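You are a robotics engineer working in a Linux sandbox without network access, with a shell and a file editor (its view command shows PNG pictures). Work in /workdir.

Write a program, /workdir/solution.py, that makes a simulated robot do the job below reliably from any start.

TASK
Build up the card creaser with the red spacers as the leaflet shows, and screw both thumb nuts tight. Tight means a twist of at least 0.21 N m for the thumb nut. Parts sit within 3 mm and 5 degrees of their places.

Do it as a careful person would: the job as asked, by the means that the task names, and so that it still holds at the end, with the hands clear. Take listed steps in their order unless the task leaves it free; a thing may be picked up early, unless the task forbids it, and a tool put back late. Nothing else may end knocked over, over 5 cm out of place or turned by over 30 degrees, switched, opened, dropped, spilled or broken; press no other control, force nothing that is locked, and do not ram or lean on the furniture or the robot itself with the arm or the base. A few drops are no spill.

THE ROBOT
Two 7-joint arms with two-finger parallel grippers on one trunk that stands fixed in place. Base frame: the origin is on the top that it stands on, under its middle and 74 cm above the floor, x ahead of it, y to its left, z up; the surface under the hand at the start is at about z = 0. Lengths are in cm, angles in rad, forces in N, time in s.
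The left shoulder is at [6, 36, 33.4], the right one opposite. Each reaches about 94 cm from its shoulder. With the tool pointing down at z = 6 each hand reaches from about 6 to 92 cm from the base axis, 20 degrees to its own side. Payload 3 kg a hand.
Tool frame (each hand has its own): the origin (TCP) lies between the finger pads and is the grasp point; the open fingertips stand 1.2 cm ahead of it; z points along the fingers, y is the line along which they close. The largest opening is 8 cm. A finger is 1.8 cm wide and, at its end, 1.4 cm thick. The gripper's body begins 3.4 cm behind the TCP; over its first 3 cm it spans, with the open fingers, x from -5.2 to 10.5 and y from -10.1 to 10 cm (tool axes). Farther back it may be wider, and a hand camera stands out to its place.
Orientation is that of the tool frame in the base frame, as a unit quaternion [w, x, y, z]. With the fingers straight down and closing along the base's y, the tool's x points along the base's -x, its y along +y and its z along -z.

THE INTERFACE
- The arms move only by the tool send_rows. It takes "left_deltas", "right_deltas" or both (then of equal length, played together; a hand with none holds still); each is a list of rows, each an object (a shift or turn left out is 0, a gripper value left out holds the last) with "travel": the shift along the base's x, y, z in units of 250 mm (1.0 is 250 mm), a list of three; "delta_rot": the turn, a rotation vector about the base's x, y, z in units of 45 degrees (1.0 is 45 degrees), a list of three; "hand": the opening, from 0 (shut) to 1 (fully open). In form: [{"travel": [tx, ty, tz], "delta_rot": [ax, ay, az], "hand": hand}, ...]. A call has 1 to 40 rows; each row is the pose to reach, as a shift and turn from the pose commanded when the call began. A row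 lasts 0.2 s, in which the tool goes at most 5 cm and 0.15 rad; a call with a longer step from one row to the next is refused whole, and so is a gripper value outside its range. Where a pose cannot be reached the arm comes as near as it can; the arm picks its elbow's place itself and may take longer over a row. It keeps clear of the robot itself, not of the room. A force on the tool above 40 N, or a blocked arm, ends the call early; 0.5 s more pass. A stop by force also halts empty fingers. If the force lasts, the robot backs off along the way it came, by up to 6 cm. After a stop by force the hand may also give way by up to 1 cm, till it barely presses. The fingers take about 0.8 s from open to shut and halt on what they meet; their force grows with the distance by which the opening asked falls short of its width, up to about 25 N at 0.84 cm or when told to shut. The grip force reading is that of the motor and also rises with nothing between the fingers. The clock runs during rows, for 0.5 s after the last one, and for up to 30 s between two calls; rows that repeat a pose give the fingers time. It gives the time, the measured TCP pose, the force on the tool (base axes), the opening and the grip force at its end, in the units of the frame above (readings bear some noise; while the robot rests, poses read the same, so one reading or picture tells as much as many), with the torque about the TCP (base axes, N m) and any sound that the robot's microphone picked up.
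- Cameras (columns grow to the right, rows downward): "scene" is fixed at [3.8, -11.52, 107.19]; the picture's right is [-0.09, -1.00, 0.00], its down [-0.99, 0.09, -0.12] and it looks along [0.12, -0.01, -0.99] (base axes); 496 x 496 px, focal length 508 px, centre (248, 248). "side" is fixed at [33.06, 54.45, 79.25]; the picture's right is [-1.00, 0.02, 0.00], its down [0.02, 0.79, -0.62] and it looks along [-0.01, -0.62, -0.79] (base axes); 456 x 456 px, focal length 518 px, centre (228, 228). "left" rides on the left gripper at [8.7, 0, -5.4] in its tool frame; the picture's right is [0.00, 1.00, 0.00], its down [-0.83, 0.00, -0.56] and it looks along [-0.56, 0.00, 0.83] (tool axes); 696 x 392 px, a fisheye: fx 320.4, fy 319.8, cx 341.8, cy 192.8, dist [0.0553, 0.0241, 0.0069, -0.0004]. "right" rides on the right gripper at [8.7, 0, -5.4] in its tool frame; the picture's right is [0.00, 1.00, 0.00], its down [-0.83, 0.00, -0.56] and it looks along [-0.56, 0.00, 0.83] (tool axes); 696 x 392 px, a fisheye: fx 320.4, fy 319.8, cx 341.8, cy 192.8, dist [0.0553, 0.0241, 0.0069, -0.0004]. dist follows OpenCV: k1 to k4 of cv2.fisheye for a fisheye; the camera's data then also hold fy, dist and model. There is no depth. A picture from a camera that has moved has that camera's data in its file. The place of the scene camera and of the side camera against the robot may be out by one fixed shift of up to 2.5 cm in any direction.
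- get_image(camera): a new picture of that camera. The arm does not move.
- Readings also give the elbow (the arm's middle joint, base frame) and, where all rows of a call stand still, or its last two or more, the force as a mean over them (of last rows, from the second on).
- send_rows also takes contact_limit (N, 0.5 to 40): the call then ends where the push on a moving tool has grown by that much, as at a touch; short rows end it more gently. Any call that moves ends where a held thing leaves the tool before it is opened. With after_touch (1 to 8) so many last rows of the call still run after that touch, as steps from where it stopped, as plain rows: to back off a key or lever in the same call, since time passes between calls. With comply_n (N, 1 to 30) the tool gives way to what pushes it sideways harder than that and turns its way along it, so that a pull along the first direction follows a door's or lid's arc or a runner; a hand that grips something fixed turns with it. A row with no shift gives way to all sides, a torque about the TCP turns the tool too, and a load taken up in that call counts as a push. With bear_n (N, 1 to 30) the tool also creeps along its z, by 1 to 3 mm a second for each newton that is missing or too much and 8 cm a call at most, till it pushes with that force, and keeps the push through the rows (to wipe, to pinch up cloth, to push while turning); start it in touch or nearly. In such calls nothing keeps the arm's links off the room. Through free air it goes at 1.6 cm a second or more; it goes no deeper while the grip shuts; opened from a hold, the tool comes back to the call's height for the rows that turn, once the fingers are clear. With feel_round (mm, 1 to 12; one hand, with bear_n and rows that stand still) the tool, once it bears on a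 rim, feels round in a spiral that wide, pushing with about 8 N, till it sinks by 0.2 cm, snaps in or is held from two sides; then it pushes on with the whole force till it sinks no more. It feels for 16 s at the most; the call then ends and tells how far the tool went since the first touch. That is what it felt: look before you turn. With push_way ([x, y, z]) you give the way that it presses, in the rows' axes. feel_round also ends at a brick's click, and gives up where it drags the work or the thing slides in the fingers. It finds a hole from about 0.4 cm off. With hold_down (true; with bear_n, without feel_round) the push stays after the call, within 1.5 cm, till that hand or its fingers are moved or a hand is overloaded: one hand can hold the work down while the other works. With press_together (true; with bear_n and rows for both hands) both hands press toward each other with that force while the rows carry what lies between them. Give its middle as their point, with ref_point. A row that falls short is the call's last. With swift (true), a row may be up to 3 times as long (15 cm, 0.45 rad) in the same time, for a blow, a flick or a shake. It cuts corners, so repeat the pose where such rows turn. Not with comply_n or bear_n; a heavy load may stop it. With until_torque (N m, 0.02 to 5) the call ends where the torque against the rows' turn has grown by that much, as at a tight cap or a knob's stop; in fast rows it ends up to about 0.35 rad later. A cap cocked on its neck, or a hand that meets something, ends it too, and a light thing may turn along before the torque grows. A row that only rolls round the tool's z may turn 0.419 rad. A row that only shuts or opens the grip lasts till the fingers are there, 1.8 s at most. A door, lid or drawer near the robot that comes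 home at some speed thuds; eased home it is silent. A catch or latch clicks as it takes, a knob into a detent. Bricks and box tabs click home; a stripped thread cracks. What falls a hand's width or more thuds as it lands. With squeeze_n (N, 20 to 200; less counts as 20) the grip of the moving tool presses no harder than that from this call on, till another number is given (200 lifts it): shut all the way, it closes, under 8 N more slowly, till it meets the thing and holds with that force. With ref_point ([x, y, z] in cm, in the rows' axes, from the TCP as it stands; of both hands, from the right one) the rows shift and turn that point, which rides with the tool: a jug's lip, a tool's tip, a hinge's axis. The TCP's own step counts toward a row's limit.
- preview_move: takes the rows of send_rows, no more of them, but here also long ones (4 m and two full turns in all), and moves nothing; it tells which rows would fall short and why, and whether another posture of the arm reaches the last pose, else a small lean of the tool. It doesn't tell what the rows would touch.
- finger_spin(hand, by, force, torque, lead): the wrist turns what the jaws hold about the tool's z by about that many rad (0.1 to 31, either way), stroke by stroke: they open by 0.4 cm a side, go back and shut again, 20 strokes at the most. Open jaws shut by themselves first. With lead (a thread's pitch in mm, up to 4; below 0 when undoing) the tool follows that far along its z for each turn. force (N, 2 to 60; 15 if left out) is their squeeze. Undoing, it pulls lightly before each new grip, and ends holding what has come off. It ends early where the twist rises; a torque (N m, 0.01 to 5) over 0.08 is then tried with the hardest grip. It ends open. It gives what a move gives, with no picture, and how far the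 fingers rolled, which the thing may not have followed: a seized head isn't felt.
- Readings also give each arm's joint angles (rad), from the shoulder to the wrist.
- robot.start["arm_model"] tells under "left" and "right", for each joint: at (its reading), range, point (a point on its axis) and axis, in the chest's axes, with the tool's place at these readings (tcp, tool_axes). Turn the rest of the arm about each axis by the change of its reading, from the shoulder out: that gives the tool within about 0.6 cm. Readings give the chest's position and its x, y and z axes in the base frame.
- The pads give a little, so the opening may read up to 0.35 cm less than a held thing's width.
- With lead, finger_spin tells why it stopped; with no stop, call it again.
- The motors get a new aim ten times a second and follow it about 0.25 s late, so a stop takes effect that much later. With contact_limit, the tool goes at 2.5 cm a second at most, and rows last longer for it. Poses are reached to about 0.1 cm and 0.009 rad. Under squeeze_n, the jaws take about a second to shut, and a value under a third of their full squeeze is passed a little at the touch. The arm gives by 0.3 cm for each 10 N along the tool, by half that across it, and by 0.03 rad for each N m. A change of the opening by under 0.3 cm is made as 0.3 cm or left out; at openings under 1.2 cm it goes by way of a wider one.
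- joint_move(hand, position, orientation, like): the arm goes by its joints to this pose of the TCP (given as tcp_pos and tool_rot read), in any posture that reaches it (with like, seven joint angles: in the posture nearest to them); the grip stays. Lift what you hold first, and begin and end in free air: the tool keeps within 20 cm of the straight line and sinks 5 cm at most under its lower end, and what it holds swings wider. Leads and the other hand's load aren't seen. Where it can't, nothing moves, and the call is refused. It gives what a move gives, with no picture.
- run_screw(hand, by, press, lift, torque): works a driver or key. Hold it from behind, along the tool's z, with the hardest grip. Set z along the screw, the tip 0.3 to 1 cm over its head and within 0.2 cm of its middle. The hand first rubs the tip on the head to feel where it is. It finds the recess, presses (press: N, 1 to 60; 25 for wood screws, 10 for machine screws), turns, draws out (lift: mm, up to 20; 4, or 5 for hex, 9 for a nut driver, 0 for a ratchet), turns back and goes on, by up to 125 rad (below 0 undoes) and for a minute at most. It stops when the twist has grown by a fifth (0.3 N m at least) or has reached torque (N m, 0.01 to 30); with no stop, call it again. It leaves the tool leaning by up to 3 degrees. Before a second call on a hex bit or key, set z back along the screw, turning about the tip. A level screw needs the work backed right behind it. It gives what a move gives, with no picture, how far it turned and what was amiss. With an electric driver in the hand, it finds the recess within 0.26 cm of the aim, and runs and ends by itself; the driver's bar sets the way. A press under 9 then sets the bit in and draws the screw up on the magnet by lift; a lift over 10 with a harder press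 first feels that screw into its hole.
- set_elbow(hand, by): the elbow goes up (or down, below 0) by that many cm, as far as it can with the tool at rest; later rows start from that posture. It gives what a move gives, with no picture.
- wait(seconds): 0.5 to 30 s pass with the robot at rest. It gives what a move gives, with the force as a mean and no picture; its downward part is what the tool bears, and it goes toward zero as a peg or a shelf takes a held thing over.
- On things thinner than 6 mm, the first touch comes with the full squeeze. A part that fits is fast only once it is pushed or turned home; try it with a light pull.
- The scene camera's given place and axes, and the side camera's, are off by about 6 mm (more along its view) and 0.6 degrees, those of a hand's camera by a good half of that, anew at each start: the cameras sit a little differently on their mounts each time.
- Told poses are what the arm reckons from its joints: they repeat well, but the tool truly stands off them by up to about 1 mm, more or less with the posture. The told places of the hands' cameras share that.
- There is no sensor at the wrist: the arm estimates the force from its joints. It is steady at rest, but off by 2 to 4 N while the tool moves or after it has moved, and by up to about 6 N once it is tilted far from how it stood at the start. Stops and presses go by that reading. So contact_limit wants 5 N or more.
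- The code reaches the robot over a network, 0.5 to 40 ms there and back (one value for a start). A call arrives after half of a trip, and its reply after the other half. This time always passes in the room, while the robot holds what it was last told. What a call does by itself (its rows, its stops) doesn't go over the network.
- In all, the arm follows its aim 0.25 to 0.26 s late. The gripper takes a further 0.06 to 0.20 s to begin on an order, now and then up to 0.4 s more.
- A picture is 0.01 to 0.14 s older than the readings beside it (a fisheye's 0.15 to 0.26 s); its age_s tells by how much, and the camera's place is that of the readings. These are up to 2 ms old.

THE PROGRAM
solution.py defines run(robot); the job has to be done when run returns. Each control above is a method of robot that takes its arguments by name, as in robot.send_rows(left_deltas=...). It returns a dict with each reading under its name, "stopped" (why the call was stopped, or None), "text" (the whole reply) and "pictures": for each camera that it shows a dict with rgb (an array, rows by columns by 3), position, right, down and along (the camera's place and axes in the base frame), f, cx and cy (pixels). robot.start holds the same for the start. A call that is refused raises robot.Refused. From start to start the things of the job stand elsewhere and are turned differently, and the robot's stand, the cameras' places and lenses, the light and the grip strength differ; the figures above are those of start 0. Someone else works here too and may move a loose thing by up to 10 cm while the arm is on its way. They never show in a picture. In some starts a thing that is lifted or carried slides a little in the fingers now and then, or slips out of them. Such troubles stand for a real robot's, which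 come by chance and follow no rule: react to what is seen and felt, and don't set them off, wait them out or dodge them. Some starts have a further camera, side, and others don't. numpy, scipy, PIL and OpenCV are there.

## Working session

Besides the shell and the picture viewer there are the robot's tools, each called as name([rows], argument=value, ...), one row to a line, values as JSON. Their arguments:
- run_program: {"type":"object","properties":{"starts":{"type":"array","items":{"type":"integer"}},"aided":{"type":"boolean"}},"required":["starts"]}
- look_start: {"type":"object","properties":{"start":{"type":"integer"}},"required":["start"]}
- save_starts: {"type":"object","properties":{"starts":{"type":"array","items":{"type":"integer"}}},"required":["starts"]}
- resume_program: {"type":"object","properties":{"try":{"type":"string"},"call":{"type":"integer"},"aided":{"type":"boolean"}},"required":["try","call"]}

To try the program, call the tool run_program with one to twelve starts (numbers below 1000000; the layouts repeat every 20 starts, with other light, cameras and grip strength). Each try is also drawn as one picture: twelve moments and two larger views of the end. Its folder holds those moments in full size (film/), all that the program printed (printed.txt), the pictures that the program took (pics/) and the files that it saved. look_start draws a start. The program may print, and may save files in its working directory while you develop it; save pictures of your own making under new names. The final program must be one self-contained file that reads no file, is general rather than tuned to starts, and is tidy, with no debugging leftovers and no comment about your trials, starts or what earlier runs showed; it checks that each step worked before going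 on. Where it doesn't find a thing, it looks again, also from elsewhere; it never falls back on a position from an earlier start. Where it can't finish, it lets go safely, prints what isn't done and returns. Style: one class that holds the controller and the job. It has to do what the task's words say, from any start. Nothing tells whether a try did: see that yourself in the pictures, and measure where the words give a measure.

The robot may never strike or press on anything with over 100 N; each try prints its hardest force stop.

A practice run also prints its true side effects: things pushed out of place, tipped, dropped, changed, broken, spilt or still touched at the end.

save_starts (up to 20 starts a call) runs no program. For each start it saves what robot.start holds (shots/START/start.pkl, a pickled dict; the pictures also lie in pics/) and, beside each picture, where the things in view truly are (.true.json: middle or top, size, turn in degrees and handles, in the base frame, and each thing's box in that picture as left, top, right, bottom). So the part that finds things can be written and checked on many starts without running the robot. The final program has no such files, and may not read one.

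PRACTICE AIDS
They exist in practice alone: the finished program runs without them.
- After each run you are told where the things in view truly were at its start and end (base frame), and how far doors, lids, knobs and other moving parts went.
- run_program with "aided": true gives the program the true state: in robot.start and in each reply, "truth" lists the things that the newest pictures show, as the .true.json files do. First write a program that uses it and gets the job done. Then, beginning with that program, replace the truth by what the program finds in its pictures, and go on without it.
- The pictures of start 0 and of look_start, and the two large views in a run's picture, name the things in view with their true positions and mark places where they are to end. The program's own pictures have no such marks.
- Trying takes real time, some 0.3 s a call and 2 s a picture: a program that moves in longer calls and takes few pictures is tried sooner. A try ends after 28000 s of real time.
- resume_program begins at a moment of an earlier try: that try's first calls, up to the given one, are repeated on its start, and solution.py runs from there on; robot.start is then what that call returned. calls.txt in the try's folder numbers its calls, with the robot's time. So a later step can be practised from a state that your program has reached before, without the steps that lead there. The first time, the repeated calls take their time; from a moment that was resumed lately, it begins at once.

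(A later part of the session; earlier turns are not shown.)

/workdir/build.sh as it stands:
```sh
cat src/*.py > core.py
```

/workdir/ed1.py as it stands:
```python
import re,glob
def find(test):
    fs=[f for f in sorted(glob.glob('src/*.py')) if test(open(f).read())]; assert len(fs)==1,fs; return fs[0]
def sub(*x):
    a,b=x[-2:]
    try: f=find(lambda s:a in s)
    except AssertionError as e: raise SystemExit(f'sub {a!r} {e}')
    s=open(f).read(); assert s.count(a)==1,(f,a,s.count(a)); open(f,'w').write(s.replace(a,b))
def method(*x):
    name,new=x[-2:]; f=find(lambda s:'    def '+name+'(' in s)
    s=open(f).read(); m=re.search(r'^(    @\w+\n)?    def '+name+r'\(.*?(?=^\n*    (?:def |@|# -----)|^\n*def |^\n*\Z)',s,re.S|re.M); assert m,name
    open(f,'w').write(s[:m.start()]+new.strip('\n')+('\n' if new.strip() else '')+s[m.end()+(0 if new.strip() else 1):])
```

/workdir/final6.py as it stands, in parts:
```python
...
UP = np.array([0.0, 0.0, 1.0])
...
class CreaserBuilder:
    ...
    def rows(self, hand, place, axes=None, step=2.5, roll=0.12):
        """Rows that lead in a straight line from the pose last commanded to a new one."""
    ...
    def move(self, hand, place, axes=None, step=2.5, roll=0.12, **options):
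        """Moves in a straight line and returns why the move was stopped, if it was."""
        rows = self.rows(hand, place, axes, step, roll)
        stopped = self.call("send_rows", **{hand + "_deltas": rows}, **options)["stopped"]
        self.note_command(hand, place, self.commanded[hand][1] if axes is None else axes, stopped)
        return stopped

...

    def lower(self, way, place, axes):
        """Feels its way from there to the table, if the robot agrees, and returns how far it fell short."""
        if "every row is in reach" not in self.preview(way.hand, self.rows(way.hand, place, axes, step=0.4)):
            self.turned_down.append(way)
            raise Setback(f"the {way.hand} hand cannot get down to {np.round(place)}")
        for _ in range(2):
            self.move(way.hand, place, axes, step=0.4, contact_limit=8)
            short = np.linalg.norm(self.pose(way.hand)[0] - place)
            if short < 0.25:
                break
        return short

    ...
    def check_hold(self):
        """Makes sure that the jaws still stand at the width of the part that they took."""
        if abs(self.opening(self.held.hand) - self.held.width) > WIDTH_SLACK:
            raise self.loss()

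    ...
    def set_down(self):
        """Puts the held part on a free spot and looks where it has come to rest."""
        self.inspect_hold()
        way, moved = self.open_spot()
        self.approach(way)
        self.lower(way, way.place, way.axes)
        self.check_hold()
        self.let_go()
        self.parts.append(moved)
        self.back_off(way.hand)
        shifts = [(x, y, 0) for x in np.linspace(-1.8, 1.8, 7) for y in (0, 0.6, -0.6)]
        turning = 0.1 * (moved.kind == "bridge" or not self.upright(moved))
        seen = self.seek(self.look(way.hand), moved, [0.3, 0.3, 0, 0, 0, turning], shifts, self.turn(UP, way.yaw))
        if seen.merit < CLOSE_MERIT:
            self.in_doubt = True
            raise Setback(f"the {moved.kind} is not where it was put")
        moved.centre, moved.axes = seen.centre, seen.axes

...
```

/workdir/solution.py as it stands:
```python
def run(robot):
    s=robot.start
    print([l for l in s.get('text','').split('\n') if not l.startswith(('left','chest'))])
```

```bash
cd /workdir && cat > ed40.py <<'EOF'
from ed1 import *
sub('''    def lower(self, way, place, axes):
''','''    def lower(self, way, place, axes, step=0.4):
''')
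sub('''self.rows(way.hand, place, axes, step=0.4)):
''','''self.rows(way.hand, place, axes, step)):
''')
sub('''            self.move(way.hand, place, axes, step=0.4, contact_limit=8)
''','''            self.move(way.hand, place, axes, step, contact_limit=8)
''')
sub('''        """Puts the held part on a free spot and looks where it has come to rest."""
''','''        """Eases the held part down onto a free spot and looks where it has come to rest."""
''')
sub('''        self.lower(way, way.place, way.axes)
        self.check_hold()
''','''        self.lower(way, way.place + 0.6 * UP, way.axes)
        self.lower(way, way.place, way.axes, step=0.08)
        self.check_hold()
''')
EOF
python ed40.py && sh build.sh && awk 'length>120' core.py; diff final6.py core.py; cp core.py final7.py && mkdir -p src_final7 && cp src/*.py src_final7/ && cp final7.py solution.py && python -c "import solution"
```

```text
1236c1236
<     def lower(self, way, place, axes):
---
>     def lower(self, way, place, axes, step=0.4):
1238c1238
<         if "every row is in reach" not in self.preview(way.hand, self.rows(way.hand, place, axes, step=0.4)):
---
>         if "every row is in reach" not in self.preview(way.hand, self.rows(way.hand, place, axes, step)):
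1242c1242
<             self.move(way.hand, place, axes, step=0.4, contact_limit=8)
---
>             self.move(way.hand, place, axes, step, contact_limit=8)
1318c1318
<         """Puts the held part on a free spot and looks where it has come to rest."""
---
>         """Eases the held part down onto a free spot and looks where it has come to rest."""
1322c1322,1323
<         self.lower(way, way.place, way.axes)
---
>         self.lower(way, way.place + 0.6 * UP, way.axes)
>         self.lower(way, way.place, way.axes, step=0.08)
```

run_program(starts=[264,265,267,268,269,271,274,278,280,281,293,296])

```text
start 264: the program ran to its end; ended at 1245 s after 709 calls; force stops 0; side effects: none; picture: runs/072_start264/film.png
truly, at the start (base frame, cm): steel collar middle [29.0, -31.4, 0.6], turned 141.0 degrees; creasing wheel middle [35.0, -0.3, 0.8], turned 174.0 degrees; long spacer middle [23.6, 12.2, 2.4], turned -92.0 degrees; creasing wheel middle [23.2, 27.0, 0.8], turned -29.0 degrees; steel collar middle [46.4, 20.1, 0.6], turned -54.0 degrees; steel collar middle [29.5, -25.2, 0.6], turned -76.0 degrees; rubber roller middle [7.4, -19.3, 0.8], turned -79.0 degrees; long spacer middle [33.4, -43.1, 2.4], turned 23.0 degrees; rubber roller middle [17.3, -28.8, 0.8], turned -8.0 degrees; steel collar middle [14.0, -4.8, 0.6], turned 123.0 degrees; shaft bridge middle [48.6, -40.3, 0.5], turned -44.0 degrees; thumb nut middle [40.0, -25.4, 0.9], turned -5.0 degrees; thumb nut middle [32.2, 9.0, 0.9], turned 46.0 degrees; creaser leaflet middle [57.4, -10.8, 13.3], turned -89.0 degrees; short spacer middle [25.0, -45.0, 1.6], turned -90.0 degrees
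truly, at the end (base frame, cm): steel collar middle [23.5, -10.2, 11.2], turned 141.0 degrees; creasing wheel middle [23.5, -10.2, 3.4], turned 175.0 degrees; long spacer middle [23.5, -10.1, 6.6], turned -76.0 degrees; creasing wheel middle [23.5, -10.1, 9.8], turned 31.0 degrees; steel collar middle [23.5, -15.9, 2.0], turned -84.0 degrees; steel collar middle [23.5, -10.2, 2.0], turned -64.0 degrees; rubber roller middle [23.5, -15.9, 3.4], turned -77.0 degrees; long spacer middle [23.5, -15.8, 6.6], turned 142.0 degrees; rubber roller middle [23.5, -15.9, 9.8], turned 8.0 degrees; steel collar middle [23.5, -15.8, 11.2], turned 48.0 degrees; shaft bridge middle [23.5, -13.0, 12.4], turned 90.0 degrees; thumb nut middle [23.5, -15.9, 13.8], turned -159.0 degrees; thumb nut middle [23.5, -10.2, 13.8], turned -62.0 degrees
Setback: the roller is no longer where it was.
The creaser is built and both nuts are tight.

start 265: the program ran to its end; ended at 1124 s after 601 calls; force stops 0; side effects: none; picture: runs/072_start265/film.png
truly, at the start (base frame, cm): steel collar middle [29.7, 8.5, 0.6], turned -47.0 degrees; creasing wheel middle [11.3, 5.5, 0.8], turned 179.0 degrees; long spacer middle [38.8, 28.8, 2.4], turned 48.0 degrees; creasing wheel middle [32.1, 31.4, 0.8], turned 177.0 degrees; steel collar middle [32.8, 3.1, 0.6], turned 173.0 degrees; steel collar middle [23.8, -20.5, 0.6], turned -41.0 degrees; rubber roller middle [32.3, -29.3, 0.8], turned -72.0 degrees; long spacer middle [22.2, -29.2, 2.4], turned 98.0 degrees; rubber roller middle [47.4, -32.4, 0.8], turned 121.0 degrees; steel collar middle [30.5, -5.3, 0.6], turned -132.0 degrees; shaft bridge middle [33.2, -16.5, 0.5], turned -75.0 degrees; thumb nut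 middle [41.9, -2.0, 0.9], turned -176.0 degrees; thumb nut middle [15.0, -19.7, 0.9], turned 105.0 degrees; short spacer middle [25.0, -35.0, 1.6], turned -90.0 degrees; creaser leaflet middle [57.2, 1.2, 13.3], turned -87.0 degrees
truly, at the end (base frame, cm): steel collar middle [23.5, -0.1, 11.2], turned 27.0 degrees; creasing wheel middle [23.5, -0.1, 9.8], turned -135.0 degrees; long spacer middle [23.5, -0.2, 6.6], turned 33.0 degrees; creasing wheel middle [23.5, -0.1, 3.4], turned -106.0 degrees; steel collar middle [23.5, -0.1, 2.0], turned -171.0 degrees; steel collar middle [23.5, -5.8, 11.2], turned -12.0 degrees; rubber roller middle [23.5, -5.8, 3.4], turned -27.0 degrees; long spacer middle [23.5, -5.9, 6.6], turned 8.0 degrees; rubber roller middle [23.5, -5.9, 9.8], turned 116.0 degrees; steel collar middle [23.5, -5.9, 2.0], turned -51.0 degrees; shaft bridge middle [23.5, -3.0, 12.4], turned -90.0 degrees; thumb nut middle [23.5, -0.1, 13.8], turned 162.0 degrees; thumb nut middle [23.5, -5.8, 13.8], turned 9.0 degrees
Setback: the roller is not between the fingers.
The creaser is built and both nuts are tight.

start 267: the program ran to its end; ended at 1316 s after 723 calls; force stops 0; side effects: none; picture: runs/072_start267/film.png
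truly, at the start (base frame, cm): steel collar middle [35.2, 0.4, 0.6], turned 132.0 degrees; creasing wheel middle [7.5, 23.0, 0.8], turned 152.0 degrees; long spacer middle [28.5, 34.3, 2.4], turned 3.0 degrees; creasing wheel middle [22.6, 16.7, 0.8], turned 154.0 degrees; steel collar middle [38.2, 25.6, 0.6], turned 30.0 degrees; steel collar middle [37.1, -8.3, 0.6], turned 160.0 degrees; rubber roller middle [5.9, -13.0, 0.8], turned -68.0 degrees; long spacer middle [40.9, -44.5, 2.4], turned 70.0 degrees; rubber roller middle [10.6, -0.3, 0.8], turned 140.0 degrees; steel collar middle [41.9, -17.8, 0.6], turned 115.0 degrees; shaft bridge middle [33.2, -26.0, 0.5], turned 127.0 degrees; thumb nut middle [36.0, -13.8, 0.9], turned -5.0 degrees; thumb nut middle [15.2, -25.4, 0.9], turned 73.0 degrees; creaser leaflet middle [57.0, -7.3, 13.3], turned -89.0 degrees; short spacer middle [25.0, -35.0, 1.6], turned -90.0 degrees
truly, at the end (base frame, cm): steel collar middle [23.5, -0.2, 2.0], turned 105.0 degrees; creasing wheel middle [23.5, -0.2, 9.8], turned 32.0 degrees; long spacer middle [23.5, -5.9, 6.6], turned -73.0 degrees; creasing wheel middle [23.5, -0.2, 3.4], turned 139.0 degrees; steel collar middle [23.5, -5.9, 11.2], turned 30.0 degrees; steel collar middle [23.5, -5.8, 2.0], turned -168.0 degrees; rubber roller middle [23.5, -5.8, 3.4], turned 97.0 degrees; long spacer middle [23.5, -0.1, 6.6], turned 146.0 degrees; rubber roller middle [23.5, -5.8, 9.8], turned -174.0 degrees; steel collar middle [23.5, -0.1, 11.2], turned -170.0 degrees; shaft bridge middle [23.5, -2.9, 12.4], turned 90.0 degrees; thumb nut middle [23.5, -0.1, 13.8], turned -95.0 degrees; thumb nut middle [23.5, -5.8, 13.8], turned 149.0 degrees
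Setback: the right arm has no clear way to [13.  5.  6.].
Setback: the wheel is not between the fingers.
Setback: the wheel is not between the fingers.
The creaser is built and both nuts are tight.

start 268: the program ran to its end; ended at 1154 s after 623 calls; force stops 0; side effects: none; picture: runs/072_start268/film.png
truly, at the start (base frame, cm): steel collar middle [38.4, -1.4, 0.6], turned 107.0 degrees; creasing wheel middle [23.3, 11.3, 0.8], turned 1.0 degrees; long spacer middle [33.6, 17.5, 2.4], turned 90.0 degrees; creasing wheel middle [11.3, -13.0, 0.8], turned -83.0 degrees; steel collar middle [32.1, -10.9, 0.6], turned -82.0 degrees; steel collar middle [23.1, 1.5, 0.6], turned 34.0 degrees; rubber roller middle [42.4, -43.4, 0.8], turned -173.0 degrees; long spacer middle [32.8, -36.9, 2.4], turned 96.0 degrees; rubber roller middle [32.3, -28.1, 0.8], turned -15.0 degrees; steel collar middle [32.4, -0.2, 0.6], turned -161.0 degrees; shaft bridge middle [20.5, -33.4, 0.5], turned -169.0 degrees; thumb nut middle [44.9, 17.6, 0.9], turned 16.0 degrees; thumb nut middle [16.5, 4.1, 0.9], turned -50.0 degrees; creaser leaflet middle [57.6, -14.5, 13.3], turned -91.0 degrees; short spacer middle [25.0, -45.0, 1.6], turned -90.0 degrees
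truly, at the end (base frame, cm): steel collar middle [23.5, -15.9, 11.2], turned 62.0 degrees; creasing wheel middle [23.5, -10.2, 3.4], turned -20.0 degrees; long spacer middle [23.5, -10.1, 6.6], turned 75.0 degrees; creasing wheel middle [23.5, -10.1, 9.8], turned 172.0 degrees; steel collar middle [23.5, -10.2, 2.0], turned -24.0 degrees; steel collar middle [23.5, -15.8, 2.0], turned 50.0 degrees; rubber roller middle [23.5, -15.8, 9.8], turned 127.0 degrees; long spacer middle [23.5, -15.9, 6.6], turned 96.0 degrees; rubber roller middle [23.5, -15.8, 3.4], turned 0.0 degrees; steel collar middle [23.5, -10.1, 11.2], turned -162.0 degrees; shaft bridge middle [23.5, -13.0, 12.4], turned 90.0 degrees; thumb nut middle [23.5, -15.8, 13.8], turned -104.0 degrees; thumb nut middle [23.5, -10.1, 13.8], turned -107.0 degrees
Setback: the wheel is no longer where it was.
The creaser is built and both nuts are tight.

start 269: the program ran to its end; ended at 1619 s after 840 calls; force stops 0; side effects: none; picture: runs/072_start269/film.png
truly, at the start (base frame, cm): steel collar middle [29.9, -17.4, 0.6], turned -40.0 degrees; creasing wheel middle [19.9, 17.5, 0.8], turned -87.0 degrees; long spacer middle [20.9, 9.7, 2.4], turned -143.0 degrees; creasing wheel middle [45.8, 32.0, 0.8], turned -175.0 degrees; steel collar middle [32.6, 10.4, 0.6], turned -128.0 degrees; steel collar middle [35.0, -9.1, 0.6], turned 79.0 degrees; rubber roller middle [37.1, -31.5, 0.8], turned 13.0 degrees; long spacer middle [49.6, -32.9, 2.4], turned -20.0 degrees; rubber roller middle [13.2, -16.4, 0.8], turned 96.0 degrees; steel collar middle [14.3, 2.6, 0.6], turned 81.0 degrees; shaft bridge middle [40.4, 21.1, 0.5], turned -135.0 degrees; thumb nut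 middle [21.5, -28.5, 0.9], turned 68.0 degrees; thumb nut middle [40.9, -18.2, 0.9], turned 103.0 degrees; creaser leaflet middle [57.0, -5.6, 13.3], turned -92.0 degrees; short spacer middle [25.0, -35.0, 1.6], turned -90.0 degrees
truly, at the end (base frame, cm): steel collar middle [23.5, -0.2, 11.2], turned -25.0 degrees; creasing wheel middle [23.5, -0.2, 3.4], turned -133.0 degrees; long spacer middle [23.5, -0.2, 6.6], turned 172.0 degrees; creasing wheel middle [23.5, -0.2, 9.8], turned -174.0 degrees; steel collar middle [23.5, -5.8, 11.2], turned 90.0 degrees; steel collar middle [23.5, -5.9, 2.0], turned 59.0 degrees; rubber roller middle [23.5, -5.8, 9.8], turned 28.0 degrees; long spacer middle [23.5, -5.8, 6.6], turned 26.0 degrees; rubber roller middle [23.5, -5.8, 3.4], turned 120.0 degrees; steel collar middle [23.5, -0.2, 2.0], turned 141.0 degrees; shaft bridge middle [23.5, -3.1, 12.4], turned -90.0 degrees; thumb nut middle [23.5, -5.9, 13.8], turned -43.0 degrees; thumb nut middle [23.5, -0.2, 13.8], turned -66.0 degrees
Setback: the spacer slipped out of the fingers.
Setback: the collar slipped out of the fingers.
Setback: the collar slipped out of the fingers.
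Setback: the collar slipped out of the fingers.
Setback: the collar slipped out of the fingers.
The creaser is built and both nuts are tight.

start 271: the program ran to its end; ended at 2015 s after 950 calls; force stops 0; side effects: none; picture: runs/072_start271/film.png
truly, at the start (base frame, cm): steel collar middle [36.8, 5.3, 0.6], turned 71.0 degrees; creasing wheel middle [5.9, 14.2, 0.8], turned -52.0 degrees; long spacer middle [32.4, 19.4, 2.4], turned -1.0 degrees; creasing wheel middle [35.7, -4.4, 0.8], turned 109.0 degrees; steel collar middle [10.9, 2.1, 0.6], turned -26.0 degrees; steel collar middle [12.9, -4.9, 0.6], turned 96.0 degrees; rubber roller middle [27.5, -24.8, 0.8], turned -136.0 degrees; long spacer middle [17.3, -15.8, 2.4], turned 104.0 degrees; rubber roller middle [37.6, -17.2, 0.8], turned 37.0 degrees; steel collar middle [14.0, -23.3, 0.6], turned 11.0 degrees; shaft bridge middle [9.8, -12.6, 0.5], turned 134.0 degrees; thumb nut middle [36.6, 34.8, 0.9], turned -138.0 degrees; thumb nut middle [16.7, 11.0, 0.9], turned -165.0 degrees; creaser leaflet middle [55.9, -2.7, 13.3], turned -89.0 degrees
truly, at the end (base frame, cm): steel collar middle [23.5, -5.8, 2.0], turned 24.0 degrees; creasing wheel middle [23.5, -0.2, 9.8], turned 9.0 degrees; long spacer middle [23.5, -5.9, 6.6], turned -16.0 degrees; creasing wheel middle [23.5, -0.2, 3.4], turned 80.0 degrees; steel collar middle [23.5, -0.1, 11.2], turned -25.0 degrees; steel collar middle [23.5, -0.1, 2.0], turned 37.0 degrees; rubber roller middle [23.5, -5.9, 9.8], turned -121.0 degrees; long spacer middle [23.5, -0.2, 6.6], turned 105.0 degrees; rubber roller middle [23.5, -5.8, 3.4], turned -11.0 degrees; steel collar middle [19.6, -18.9, 1.4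], turned 36.0 degrees; shaft bridge middle [9.8, -12.6, 0.5], turned 134.0 degrees; thumb nut middle [36.6, 34.8, 0.9], turned -138.0 degrees; thumb nut middle [16.7, 11.0, 0.9], turned -165.0 degrees
Setback: the collar slipped out of the fingers.
Setback: no hand gets at a collar.
Setback: no hand gets at a collar.
Setback: no hand gets at a collar.
Setback: no hand gets at a collar.
Setback: no hand gets at a collar.
Setback: no hand gets at a collar.
Setback: no hand gets at a collar.
Setback: no hand gets at a collar.
Setback: the collar is no longer where it was.
Setback: the left arm has no clear way to [-10.   7.   7.].
Setback: no hand gets at a collar.
Not done: collar, bridge, nut, nut

start 274: the program ran to its end; ended at 1313 s after 735 calls; force stops 0; side effects: none; picture: runs/072_start274/film.png
truly, at the start (base frame, cm): steel collar middle [21.3, -26.9, 0.6], turned 158.0 degrees; creasing wheel middle [24.3, 4.5, 0.8], turned -173.0 degrees; long spacer middle [43.0, 11.3, 2.4], turned 13.0 degrees; creasing wheel middle [31.2, 27.9, 0.8], turned -84.0 degrees; steel collar middle [33.8, -37.0, 0.6], turned 173.0 degrees; steel collar middle [12.2, -21.1, 0.6], turned 70.0 degrees; rubber roller middle [24.2, -34.9, 0.8], turned 44.0 degrees; long spacer middle [35.9, -29.6, 2.4], turned -125.0 degrees; rubber roller middle [36.2, -6.6, 0.8], turned 119.0 degrees; steel collar middle [4.6, -15.5, 0.6], turned -50.0 degrees; shaft bridge middle [33.8, -45.0, 0.5], turned -133.0 degrees; thumb nut middle [29.6, 15.0, 0.9], turned 92.0 degrees; thumb nut middle [11.7, -5.2, 0.9], turned -159.0 degrees; creaser leaflet middle [57.8, -13.7, 13.3], turned -92.0 degrees; short spacer middle [25.0, -45.0, 1.6], turned -90.0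 degrees
truly, at the end (base frame, cm): steel collar middle [23.5, -10.1, 11.2], turned 112.0 degrees; creasing wheel middle [23.5, -10.2, 3.4], turned -173.0 degrees; long spacer middle [23.5, -15.8, 6.6], turned -2.0 degrees; creasing wheel middle [23.5, -10.1, 9.8], turned -135.0 degrees; steel collar middle [23.5, -15.8, 2.0], turned -68.0 degrees; steel collar middle [23.5, -10.2, 2.0], turned 54.0 degrees; rubber roller middle [23.5, -15.8, 9.8], turned 28.0 degrees; long spacer middle [23.5, -10.2, 6.6], turned -108.0 degrees; rubber roller middle [23.5, -15.9, 3.4], turned 136.0 degrees; steel collar middle [23.5, -15.9, 11.2], turned -35.0 degrees; shaft bridge middle [23.5, -12.9, 12.4], turned -90.0 degrees; thumb nut middle [23.5, -10.2, 13.8], turned -34.0 degrees; thumb nut middle [23.5, -15.8, 13.8], turned 0.0 degrees
Setback: the collar is no longer where it was.
The creaser is built and both nuts are tight.

start 278: the program ran to its end; ended at 1194 s after 681 calls; force stops 0; side effects: none; picture: runs/072_start278/film.png
truly, at the start (base frame, cm): steel collar middle [29.2, 10.2, 0.6], turned -13.0 degrees; creasing wheel middle [10.0, 12.8, 0.8], turned 152.0 degrees; long spacer middle [35.5, 16.0, 2.4], turned 167.0 degrees; creasing wheel middle [44.8, 20.8, 0.8], turned 169.0 degrees; steel collar middle [38.9, -30.2, 0.6], turned -73.0 degrees; steel collar middle [12.6, 4.1, 0.6], turned -179.0 degrees; rubber roller middle [37.9, -18.6, 0.8], turned -123.0 degrees; long spacer middle [14.5, -23.5, 2.4], turned -128.0 degrees; rubber roller middle [26.1, -27.6, 0.8], turned 75.0 degrees; steel collar middle [3.1, -19.0, 0.6], turned 75.0 degrees; shaft bridge middle [31.3, -5.4, 0.5], turned 113.0 degrees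; thumb nut middle [42.7, 0.3, 0.9], turned 7.0 degrees; thumb nut middle [10.3, -12.4, 0.9], turned 155.0 degrees; creaser leaflet middle [58.3, -6.3, 13.3], turned -88.0 degrees; short spacer middle [25.0, 19.0, 1.6], turned -90.0 degrees
truly, at the end (base frame, cm): steel collar middle [23.5, -10.1, 2.0], turned -28.0 degrees; creasing wheel middle [23.5, -10.1, 9.8], turned 57.0 degrees; long spacer middle [23.5, -10.1, 6.6], turned 154.0 degrees; creasing wheel middle [23.5, -10.2, 3.4], turned 104.0 degrees; steel collar middle [23.5, -15.8, 2.0], turned -49.0 degrees; steel collar middle [23.5, -10.1, 11.2], turned 106.0 degrees; rubber roller middle [23.5, -15.9, 3.4], turned -124.0 degrees; long spacer middle [23.5, -15.9, 6.6], turned -142.0 degrees; rubber roller middle [23.5, -15.8, 9.8], turned 30.0 degrees; steel collar middle [23.5, -15.9, 11.2], turned -60.0 degrees; shaft bridge middle [23.4, -13.0, 12.4], turned 90.0 degrees; thumb nut middle [23.5, -10.1, 13.8], turned -158.0 degrees; thumb nut middle [23.5, -15.8, 13.8], turned -27.0 degrees
Setback: the wheel is not between the fingers.
The creaser is built and both nuts are tight.

start 280: the program ran to its end; ended at 1176 s after 680 calls; force stops 0; side effects: none; picture: runs/072_start280/film.png
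truly, at the start (base frame, cm): steel collar middle [15.7, 0.8, 0.6], turned 99.0 degrees; creasing wheel middle [17.5, 22.4, 0.8], turned 59.0 degrees; long spacer middle [38.2, 26.4, 2.4], turned -80.0 degrees; creasing wheel middle [32.6, 14.7, 0.8], turned -110.0 degrees; steel collar middle [33.4, -7.4, 0.6], turned 88.0 degrees; steel collar middle [25.2, 13.5, 0.6], turned 100.0 degrees; rubber roller middle [40.4, -9.9, 0.8], turned -103.0 degrees; long spacer middle [29.6, -45.7, 2.4], turned 34.0 degrees; rubber roller middle [30.6, -14.4, 0.8], turned 89.0 degrees; steel collar middle [9.5, -24.1, 0.6], turned -140.0 degrees; shaft bridge middle [35.4, -23.8, 0.5], turned 29.0 degrees; thumb nut middle [13.7, -14.2, 0.9], turned -8.0 degrees; thumb nut middle [33.0, -36.5, 0.9], turned -2.0 degrees; creaser leaflet middle [57.3, -10.5, 13.3], turned -90.0 degrees; short spacer middle [25.0, -35.0, 1.6], turned -90.0 degrees
truly, at the end (base frame, cm): steel collar middle [23.5, -5.8, 2.0], turned -96.0 degrees; creasing wheel middle [23.5, -0.1, 9.8], turned 74.0 degrees; long spacer middle [23.5, -0.1, 6.6], turned -79.0 degrees; creasing wheel middle [23.5, -0.2, 3.4], turned -115.0 degrees; steel collar middle [23.5, -0.2, 2.0], turned 58.0 degrees; steel collar middle [23.5, -0.1, 11.2], turned 71.0 degrees; rubber roller middle [23.5, -5.8, 9.8], turned -44.0 degrees; long spacer middle [23.5, -5.9, 6.6], turned 153.0 degrees; rubber roller middle [23.5, -5.8, 3.4], turned 106.0 degrees; steel collar middle [23.5, -5.8, 11.2], turned 24.0 degrees; shaft bridge middle [23.5, -2.9, 12.4], turned 90.0 degrees; thumb nut middle [23.5, -0.2, 13.8], turned -85.0 degrees; thumb nut middle [23.5, -5.9, 13.8], turned -66.0 degrees
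Setback: the right arm has no clear way to [38.  5.  6.].
Setback: the right arm has no clear way to [38.  8.  6.].
Setback: the right arm has no clear way to [36. -3.  6.].
Setback: the right arm has no clear way to [37.  4.  6.].
Setback: the right arm has no clear way to [36. -1.  6.].
Setback: the right arm has no clear way to [37.  6.  6.].
Setback: the right arm has no clear way to [37.  8.  6.].
Setback: the wheel is not between the fingers.
The creaser is built and both nuts are tight.

start 281: the program ran to its end; ended at 1212 s after 670 calls; force stops 0; side effects: none; picture: runs/072_start281/film.png
truly, at the start (base frame, cm): steel collar middle [31.4, 37.9, 0.6], turned 99.0 degrees; creasing wheel middle [6.8, 12.4, 0.8], turned -142.0 degrees; long spacer middle [26.6, 27.3, 2.4], turned -90.0 degrees; creasing wheel middle [44.9, 43.7, 0.8], turned -177.0 degrees; steel collar middle [30.4, 21.7, 0.6], turned 65.0 degrees; steel collar middle [11.8, -18.0, 0.6], turned 159.0 degrees; rubber roller middle [32.6, -29.4, 0.8], turned -173.0 degrees; long spacer middle [24.4, -14.2, 2.4], turned 86.0 degrees; rubber roller middle [37.4, -0.4, 0.8], turned -109.0 degrees; steel collar middle [37.6, 25.9, 0.6], turned -167.0 degrees; shaft bridge middle [38.6, 12.1, 0.5], turned 113.0 degrees; thumb nut middle [47.0, 26.4, 0.9], turned 103.0 degrees; thumb nut middle [21.3, -8.1, 0.9], turned -55.0 degrees; creaser leaflet middle [58.4, -3.3, 13.3], turned -87.0 degrees; short spacer middle [25.0, 39.0, 1.6], turned -90.0 degrees
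truly, at the end (base frame, cm): steel collar middle [23.5, 4.2, 11.2], turned 144.0 degrees; creasing wheel middle [23.5, 9.8, 9.8], turned -141.0 degrees; long spacer middle [23.5, 4.2, 6.6], turned -60.0 degrees; creasing wheel middle [23.5, 9.9, 3.4], turned -117.0 degrees; steel collar middle [23.5, 9.9, 2.0], turned 165.0 degrees; steel collar middle [23.5, 9.9, 11.2], turned -141.0 degrees; rubber roller middle [23.5, 4.2, 9.8], turned 172.0 degrees; long spacer middle [23.5, 9.9, 6.6], turned 103.0 degrees; rubber roller middle [23.5, 4.1, 3.4], turned -100.0 degrees; steel collar middle [23.5, 4.1, 2.0], turned -112.0 degrees; shaft bridge middle [23.5, 7.0, 12.4], turned 90.0 degrees; thumb nut middle [23.5, 4.1, 13.8], turned -37.0 degrees; thumb nut middle [23.5, 9.8, 13.8], turned -149.0 degrees
Setback: the collar is not between the fingers.
The creaser is built and both nuts are tight.

start 293: the program ran to its end; ended at 1490 s after 840 calls; force stops 0; side effects: none; picture: runs/072_start293/film.png
truly, at the start (base frame, cm): steel collar middle [12.0, 12.5, 0.6], turned -158.0 degrees; creasing wheel middle [40.6, 28.5, 0.8], turned 156.0 degrees; long spacer middle [15.9, 29.7, 2.4], turned -74.0 degrees; creasing wheel middle [32.6, 45.0, 0.8], turned -46.0 degrees; steel collar middle [26.9, 26.7, 0.6], turned 81.0 degrees; steel collar middle [17.3, -30.0, 0.6], turned 140.0 degrees; rubber roller middle [35.8, 15.7, 0.8], turned 153.0 degrees; long spacer middle [23.0, -20.0, 2.4], turned -11.0 degrees; rubber roller middle [42.0, -11.8, 0.8], turned 137.0 degrees; steel collar middle [8.2, -15.2, 0.6], turned -95.0 degrees; shaft bridge middle [31.4, 0.4, 0.5], turned -105.0 degrees; thumb nut middle [42.6,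 -0.6, 0.9], turned 144.0 degrees; thumb nut middle [12.7, -3.3, 0.9], turned -162.0 degrees; short spacer middle [25.0, 39.0, 1.6], turned -90.0 degrees
truly, at the end (base frame, cm): steel collar middle [23.5, 9.9, 2.0], turned 135.0 degrees; creasing wheel middle [23.5, 9.8, 3.4], turned -130.0 degrees; long spacer middle [23.5, 4.2, 6.6], turned -57.0 degrees; creasing wheel middle [23.5, 9.8, 9.8], turned 179.0 degrees; steel collar middle [23.5, 9.9, 11.2], turned -6.0 degrees; steel collar middle [23.5, 4.1, 11.2], turned 138.0 degrees; rubber roller middle [23.5, 4.2, 3.4], turned 163.0 degrees; long spacer middle [23.5, 9.9, 6.6], turned 21.0 degrees; rubber roller middle [23.5, 4.1, 9.8], turned 136.0 degrees; steel collar middle [23.5, 4.2, 2.0], turned -106.0 degrees; shaft bridge middle [23.5, 7.0, 12.4], turned -90.0 degrees; thumb nut middle [23.5, 9.9, 13.8], turned 103.0 degrees; thumb nut middle [23.5, 4.1, 13.8], turned -23.0 degrees
Setback: the collar slipped out of the fingers.
Setback: the collar slipped out of the fingers.
Setback: the nut slipped out of the fingers.
The creaser is built and both nuts are tight.

start 296: the program ran to its end; ended at 1188 s after 659 calls; force stops 0; side effects: none; picture: runs/072_start296/film.png
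truly, at the start (base frame, cm): steel collar middle [11.4, 22.4, 0.6], turned -65.0 degrees; creasing wheel middle [40.7, 17.9, 0.8], turned -73.0 degrees; long spacer middle [20.4, 26.4, 2.4], turned -163.0 degrees; creasing wheel middle [31.3, 22.0, 0.8], turned -84.0 degrees; steel collar middle [41.6, -14.0, 0.6], turned 32.0 degrees; steel collar middle [39.4, -6.7, 0.6], turned -105.0 degrees; rubber roller middle [25.2, -21.4, 0.8], turned -138.0 degrees; long spacer middle [32.3, -26.1, 2.4], turned 89.0 degrees; rubber roller middle [12.6, -4.3, 0.8], turned -56.0 degrees; steel collar middle [27.2, 10.3, 0.6], turned 153.0 degrees; shaft bridge middle [8.6, -12.3, 0.5], turned 10.0 degrees; thumb nut middle [35.9, -13.9, 0.9], turned 34.0 degrees; thumb nut middle [34.0, -19.4, 0.9], turned 98.0 degrees; creaser leaflet middle [57.9, 1.6, 13.3], turned -96.0 degrees
truly, at the end (base frame, cm): steel collar middle [23.5, -5.9, 11.2], turned -18.0 degrees; creasing wheel middle [23.5, -0.1, 9.8], turned -117.0 degrees; long spacer middle [23.5, -0.1, 6.6], turned 62.0 degrees; creasing wheel middle [23.5, -0.1, 3.4], turned -100.0 degrees; steel collar middle [23.5, -0.1, 11.2], turned 106.0 degrees; steel collar middle [23.5, -5.8, 2.0], turned -42.0 degrees; rubber roller middle [23.5, -5.9, 9.8], turned -123.0 degrees; long spacer middle [23.5, -5.8, 6.6], turned 150.0 degrees; rubber roller middle [23.5, -5.8, 3.4], turned 20.0 degrees; steel collar middle [23.5, -0.2, 2.0], turned 144.0 degrees; shaft bridge middle [23.5, -3.1, 12.4], turned -90.0 degrees; thumb nut middle [23.5, -0.2, 13.8], turned -57.0 degrees; thumb nut middle [23.5, -5.8, 13.8], turned 21.0 degrees
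Setback: the spacer slipped out of the fingers.
The creaser is built and both nuts are tight.
```

```bash
cd /workdir && diff solution.py final7.py && echo same && wc -l solution.py && ls runs | tail -5 && ls runs/072 && ls runs/072/* | head -60
```

```text
same
1571 solution.py
072_start278
072_start280
072_start281
072_start293
072_start296ls: cannot access 'runs/072': No such file or directory
```

```bash
cd /workdir && ls runs/072_start271 && ls runs/072_start271/film && cat runs/072_start271/printed.txt && ls runs/072_start271/pics | wc -l && tail -5 runs/072_start271/calls.txt
```

```text
calls.txt
film
film.png
pics
printed.txt
solution.py
00_0s.png
01_50s.png
02_101s.png
03_146s.png
04_235s.png
05_368s.png
06_576s.png
07_859s.png
08_1113s.png
09_1307s.png
10_1637s.png
11_2015s.png
Setback: the collar slipped out of the fingers.
Setback: no hand gets at a collar.
Setback: no hand gets at a collar.
Setback: no hand gets at a collar.
Setback: no hand gets at a collar.
Setback: no hand gets at a collar.
Setback: no hand gets at a collar.
Setback: no hand gets at a collar.
Setback: no hand gets at a collar.
Setback: the collar is no longer where it was.
Setback: the left arm has no clear way to [-10.   7.   7.].
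Setback: no hand gets at a collar.
Not done: collar, bridge, nut, nut
468
946 1975.8 s joint_move
947 1979.1 s joint_move
948 1980.1 s wait
949 1980.1 s get_image
950 2014.9 s joint_move
```

```bash
cd /workdir && cat src/35_survey.py
```

```text
    # ---------------------------------------------------------------- taking stock

    def look_round(self, posts):
        """Pictures from those of the posts that each hand can get to."""
        views = []
        for hand in sorted(SIDE, key=lambda hand: SIDE[hand] * self.pose(hand)[0][1]):
            self.make_way_for(hand)
            for post in posts:
                try:
                    self.take_post(hand, post)
                except Setback:
                    continue
                views.append(self.look(hand))
        return views

    def find_base(self, views):
        """The creaser's base with the yellow dot on its +y side. The cameras' mounts are fitted along with it."""
        yaws = np.arange(20) * np.pi / 20
        stencils = [self.stencil(*PLATE[:2], yaw) for yaw in yaws]
        for place, number in self.peaks(views, "green", PLATE[2], stencils, 0.3)[:2]:
            for yaw in (yaws[number], yaws[number] - np.pi):
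                guess = Record(kind="base", centre=np.r_[place, PLATE[2] / 2], axes=self.turn(UP, yaw))
                base = self.fit(views, guess, [1, 1, 0, 0, 0, 0.1], (12, 8, 5, 3, 2), calibrate=True)
                dot = base.centre + base.axes @ [DOT.x, SHAFT_Y, PLATE[2] / 2]
                yellow = [self.likeness(self.sample(view.image, self.project(view, dot[None, None])), "yellow").item()
                          for view in views]
                if sorted(yellow)[-2] > 0.5 and np.sort(base.agreement)[-2] > 0.5:
                    return base
        return None

    def take_aim(self, views):
        """Looks at the base from close by, to fit the mounts and to learn where each hand has each shaft."""
        views, sights = list(views), {}
        for hand in sorted(SIDE, key=lambda hand: SIDE[hand] * self.pose(hand)[0][1]):
            self.make_way_for(hand)
            axes = self.fitting_axes(hand)
            stops = [(side, self.shaft(side) * [1, 1, 0] + (SHAFT_TIP + above) * UP, axes)
                     for side in (0, 1) if self.serves(hand, side) for above in (12, 3.8)]
            for turned in self.turn(UP, np.radians([-90, 0, 90])) @ axes:
                places = self.base.centre * [1, 1, 0] + (SHAFT_TIP + 5.5) * UP + VIEW_SHIFTS @ turned[:, :2].T
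                reached = self.inverse(hand, places, np.array([turned] * len(places)))[1]
                stops += [(None, place, turned) for place in places[reached][:1]]
            for side, place, axes in stops:
                try:
                    self.travel(hand, place, axes)
                except Setback:
                    continue
                views.append(self.look(hand))
                if side is not None and place[2] < SHAFT_TIP + 4:
                    sights[hand, side] = views[-1]
        self.base = self.fit(views, self.base, [1, 1, 0, 0, 0, 0.1], (24, 16, 10, 6, 4, 2, 2), calibrate=True)
        fits = {key: self.fit([view], self.base, [0.1, 0.1, 0.1, 0, 0, 0], (3, 2)) for key, view in sights.items()}
        self.aims = {key: fit.centre - self.base.centre for key, fit in fits.items() if fit.agreement[0] > 0.3}
        if not self.fitters():
            raise Setback("no hand has a good view of both shafts")
        self.lay_out_seats()

    def wanted(self, kind):
        """How many loose parts of a kind there should be."""
        if kind == "short spacer":
            return 2
        return sum(seat.kind == kind and not seat.filled for seat in self.seats)

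    def count(self, kind):
        return sum(part.kind == kind for part in self.parts)

    def missing(self):
        return {kind for kind in KINDS if kind != "short spacer" and self.count(kind) < self.wanted(kind)}

    def overlap(self, part, other):
        """Whether two parts would have to take up the same room."""
        balls = self.part_balls(part)[:, :3]
        for local in ((np.vstack([balls, part.centre]) - other.centre) @ other.axes):
            shape = KINDS[other.kind]
            aside = np.hypot(max(0, abs(local[0]) - shape.reach + shape.radius), local[1])
            if aside < shape.radius - 0.2 and abs(local[2]) < shape.height / 2 - 0.1:
                return True
        return np.linalg.norm(part.centre - other.centre) < 0.9

    def take_in(self, candidates):
        """Keeps the best candidates that are wanted and do not overlap.

        One that still stands where it stood counts more, and one at a place where nothing could be taken less.
        """
        for part in candidates:
            letdowns = sum(np.linalg.norm(part.centre - place) < 0.6 for place in self.phantoms)
            stayed = any(old.kind == part.kind and np.linalg.norm(part.centre - old.centre) < 0.4
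                         and self.upright(old) and self.upright(part) for old in self.parts)
            part.rank += -0.1 * letdowns if letdowns else 0.1 * stayed
        self.parts = []
        for part in sorted(candidates, key=lambda part: -part.rank):
            known = self.parts + [seat for seat in self.seats if seat.filled]
            if (part.merit > LEAST_MERIT and self.count(part.kind) < self.wanted(part.kind)
                    and not any(self.overlap(part, other) for other in known)):
                self.parts.append(part)

    def survey(self):
        """Finds the base, the leaflet and all loose parts, looking from further posts if any is missing."""
        views, fallen = [], {self.last_kind}
        for posts in (LOOKOUTS, MORE_LOOKOUTS):
            views += self.look_round(posts)
            if len(views) < 2:
                continue
            if not self.seats:
                self.base = self.find_base(views)
                self.leaflet = self.base and self.find_leaflet(views)
                if self.leaflet is None:
                    continue
                self.take_aim(views)
                self.leaflet = self.find_leaflet(views) or self.leaflet
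            self.take_in([part for kind, lying, propped in product(KINDS, (False, True), (False, True))
                          if self.wanted(kind) and (kind in fallen or not (lying or propped))
                          and not (lying and kind == "bridge")
                          for part in self.candidates(views, kind, lying, propped)])
            unsure = {part.kind for part in self.parts if part.rank < SURE_RANK and not self.upright(part)}
            if not self.missing() and not unsure and self.setbacks < 2:
                return
            fallen |= self.missing() | unsure
        if not self.seats:
            raise Setback("the base or the leaflet is not to be seen")
```

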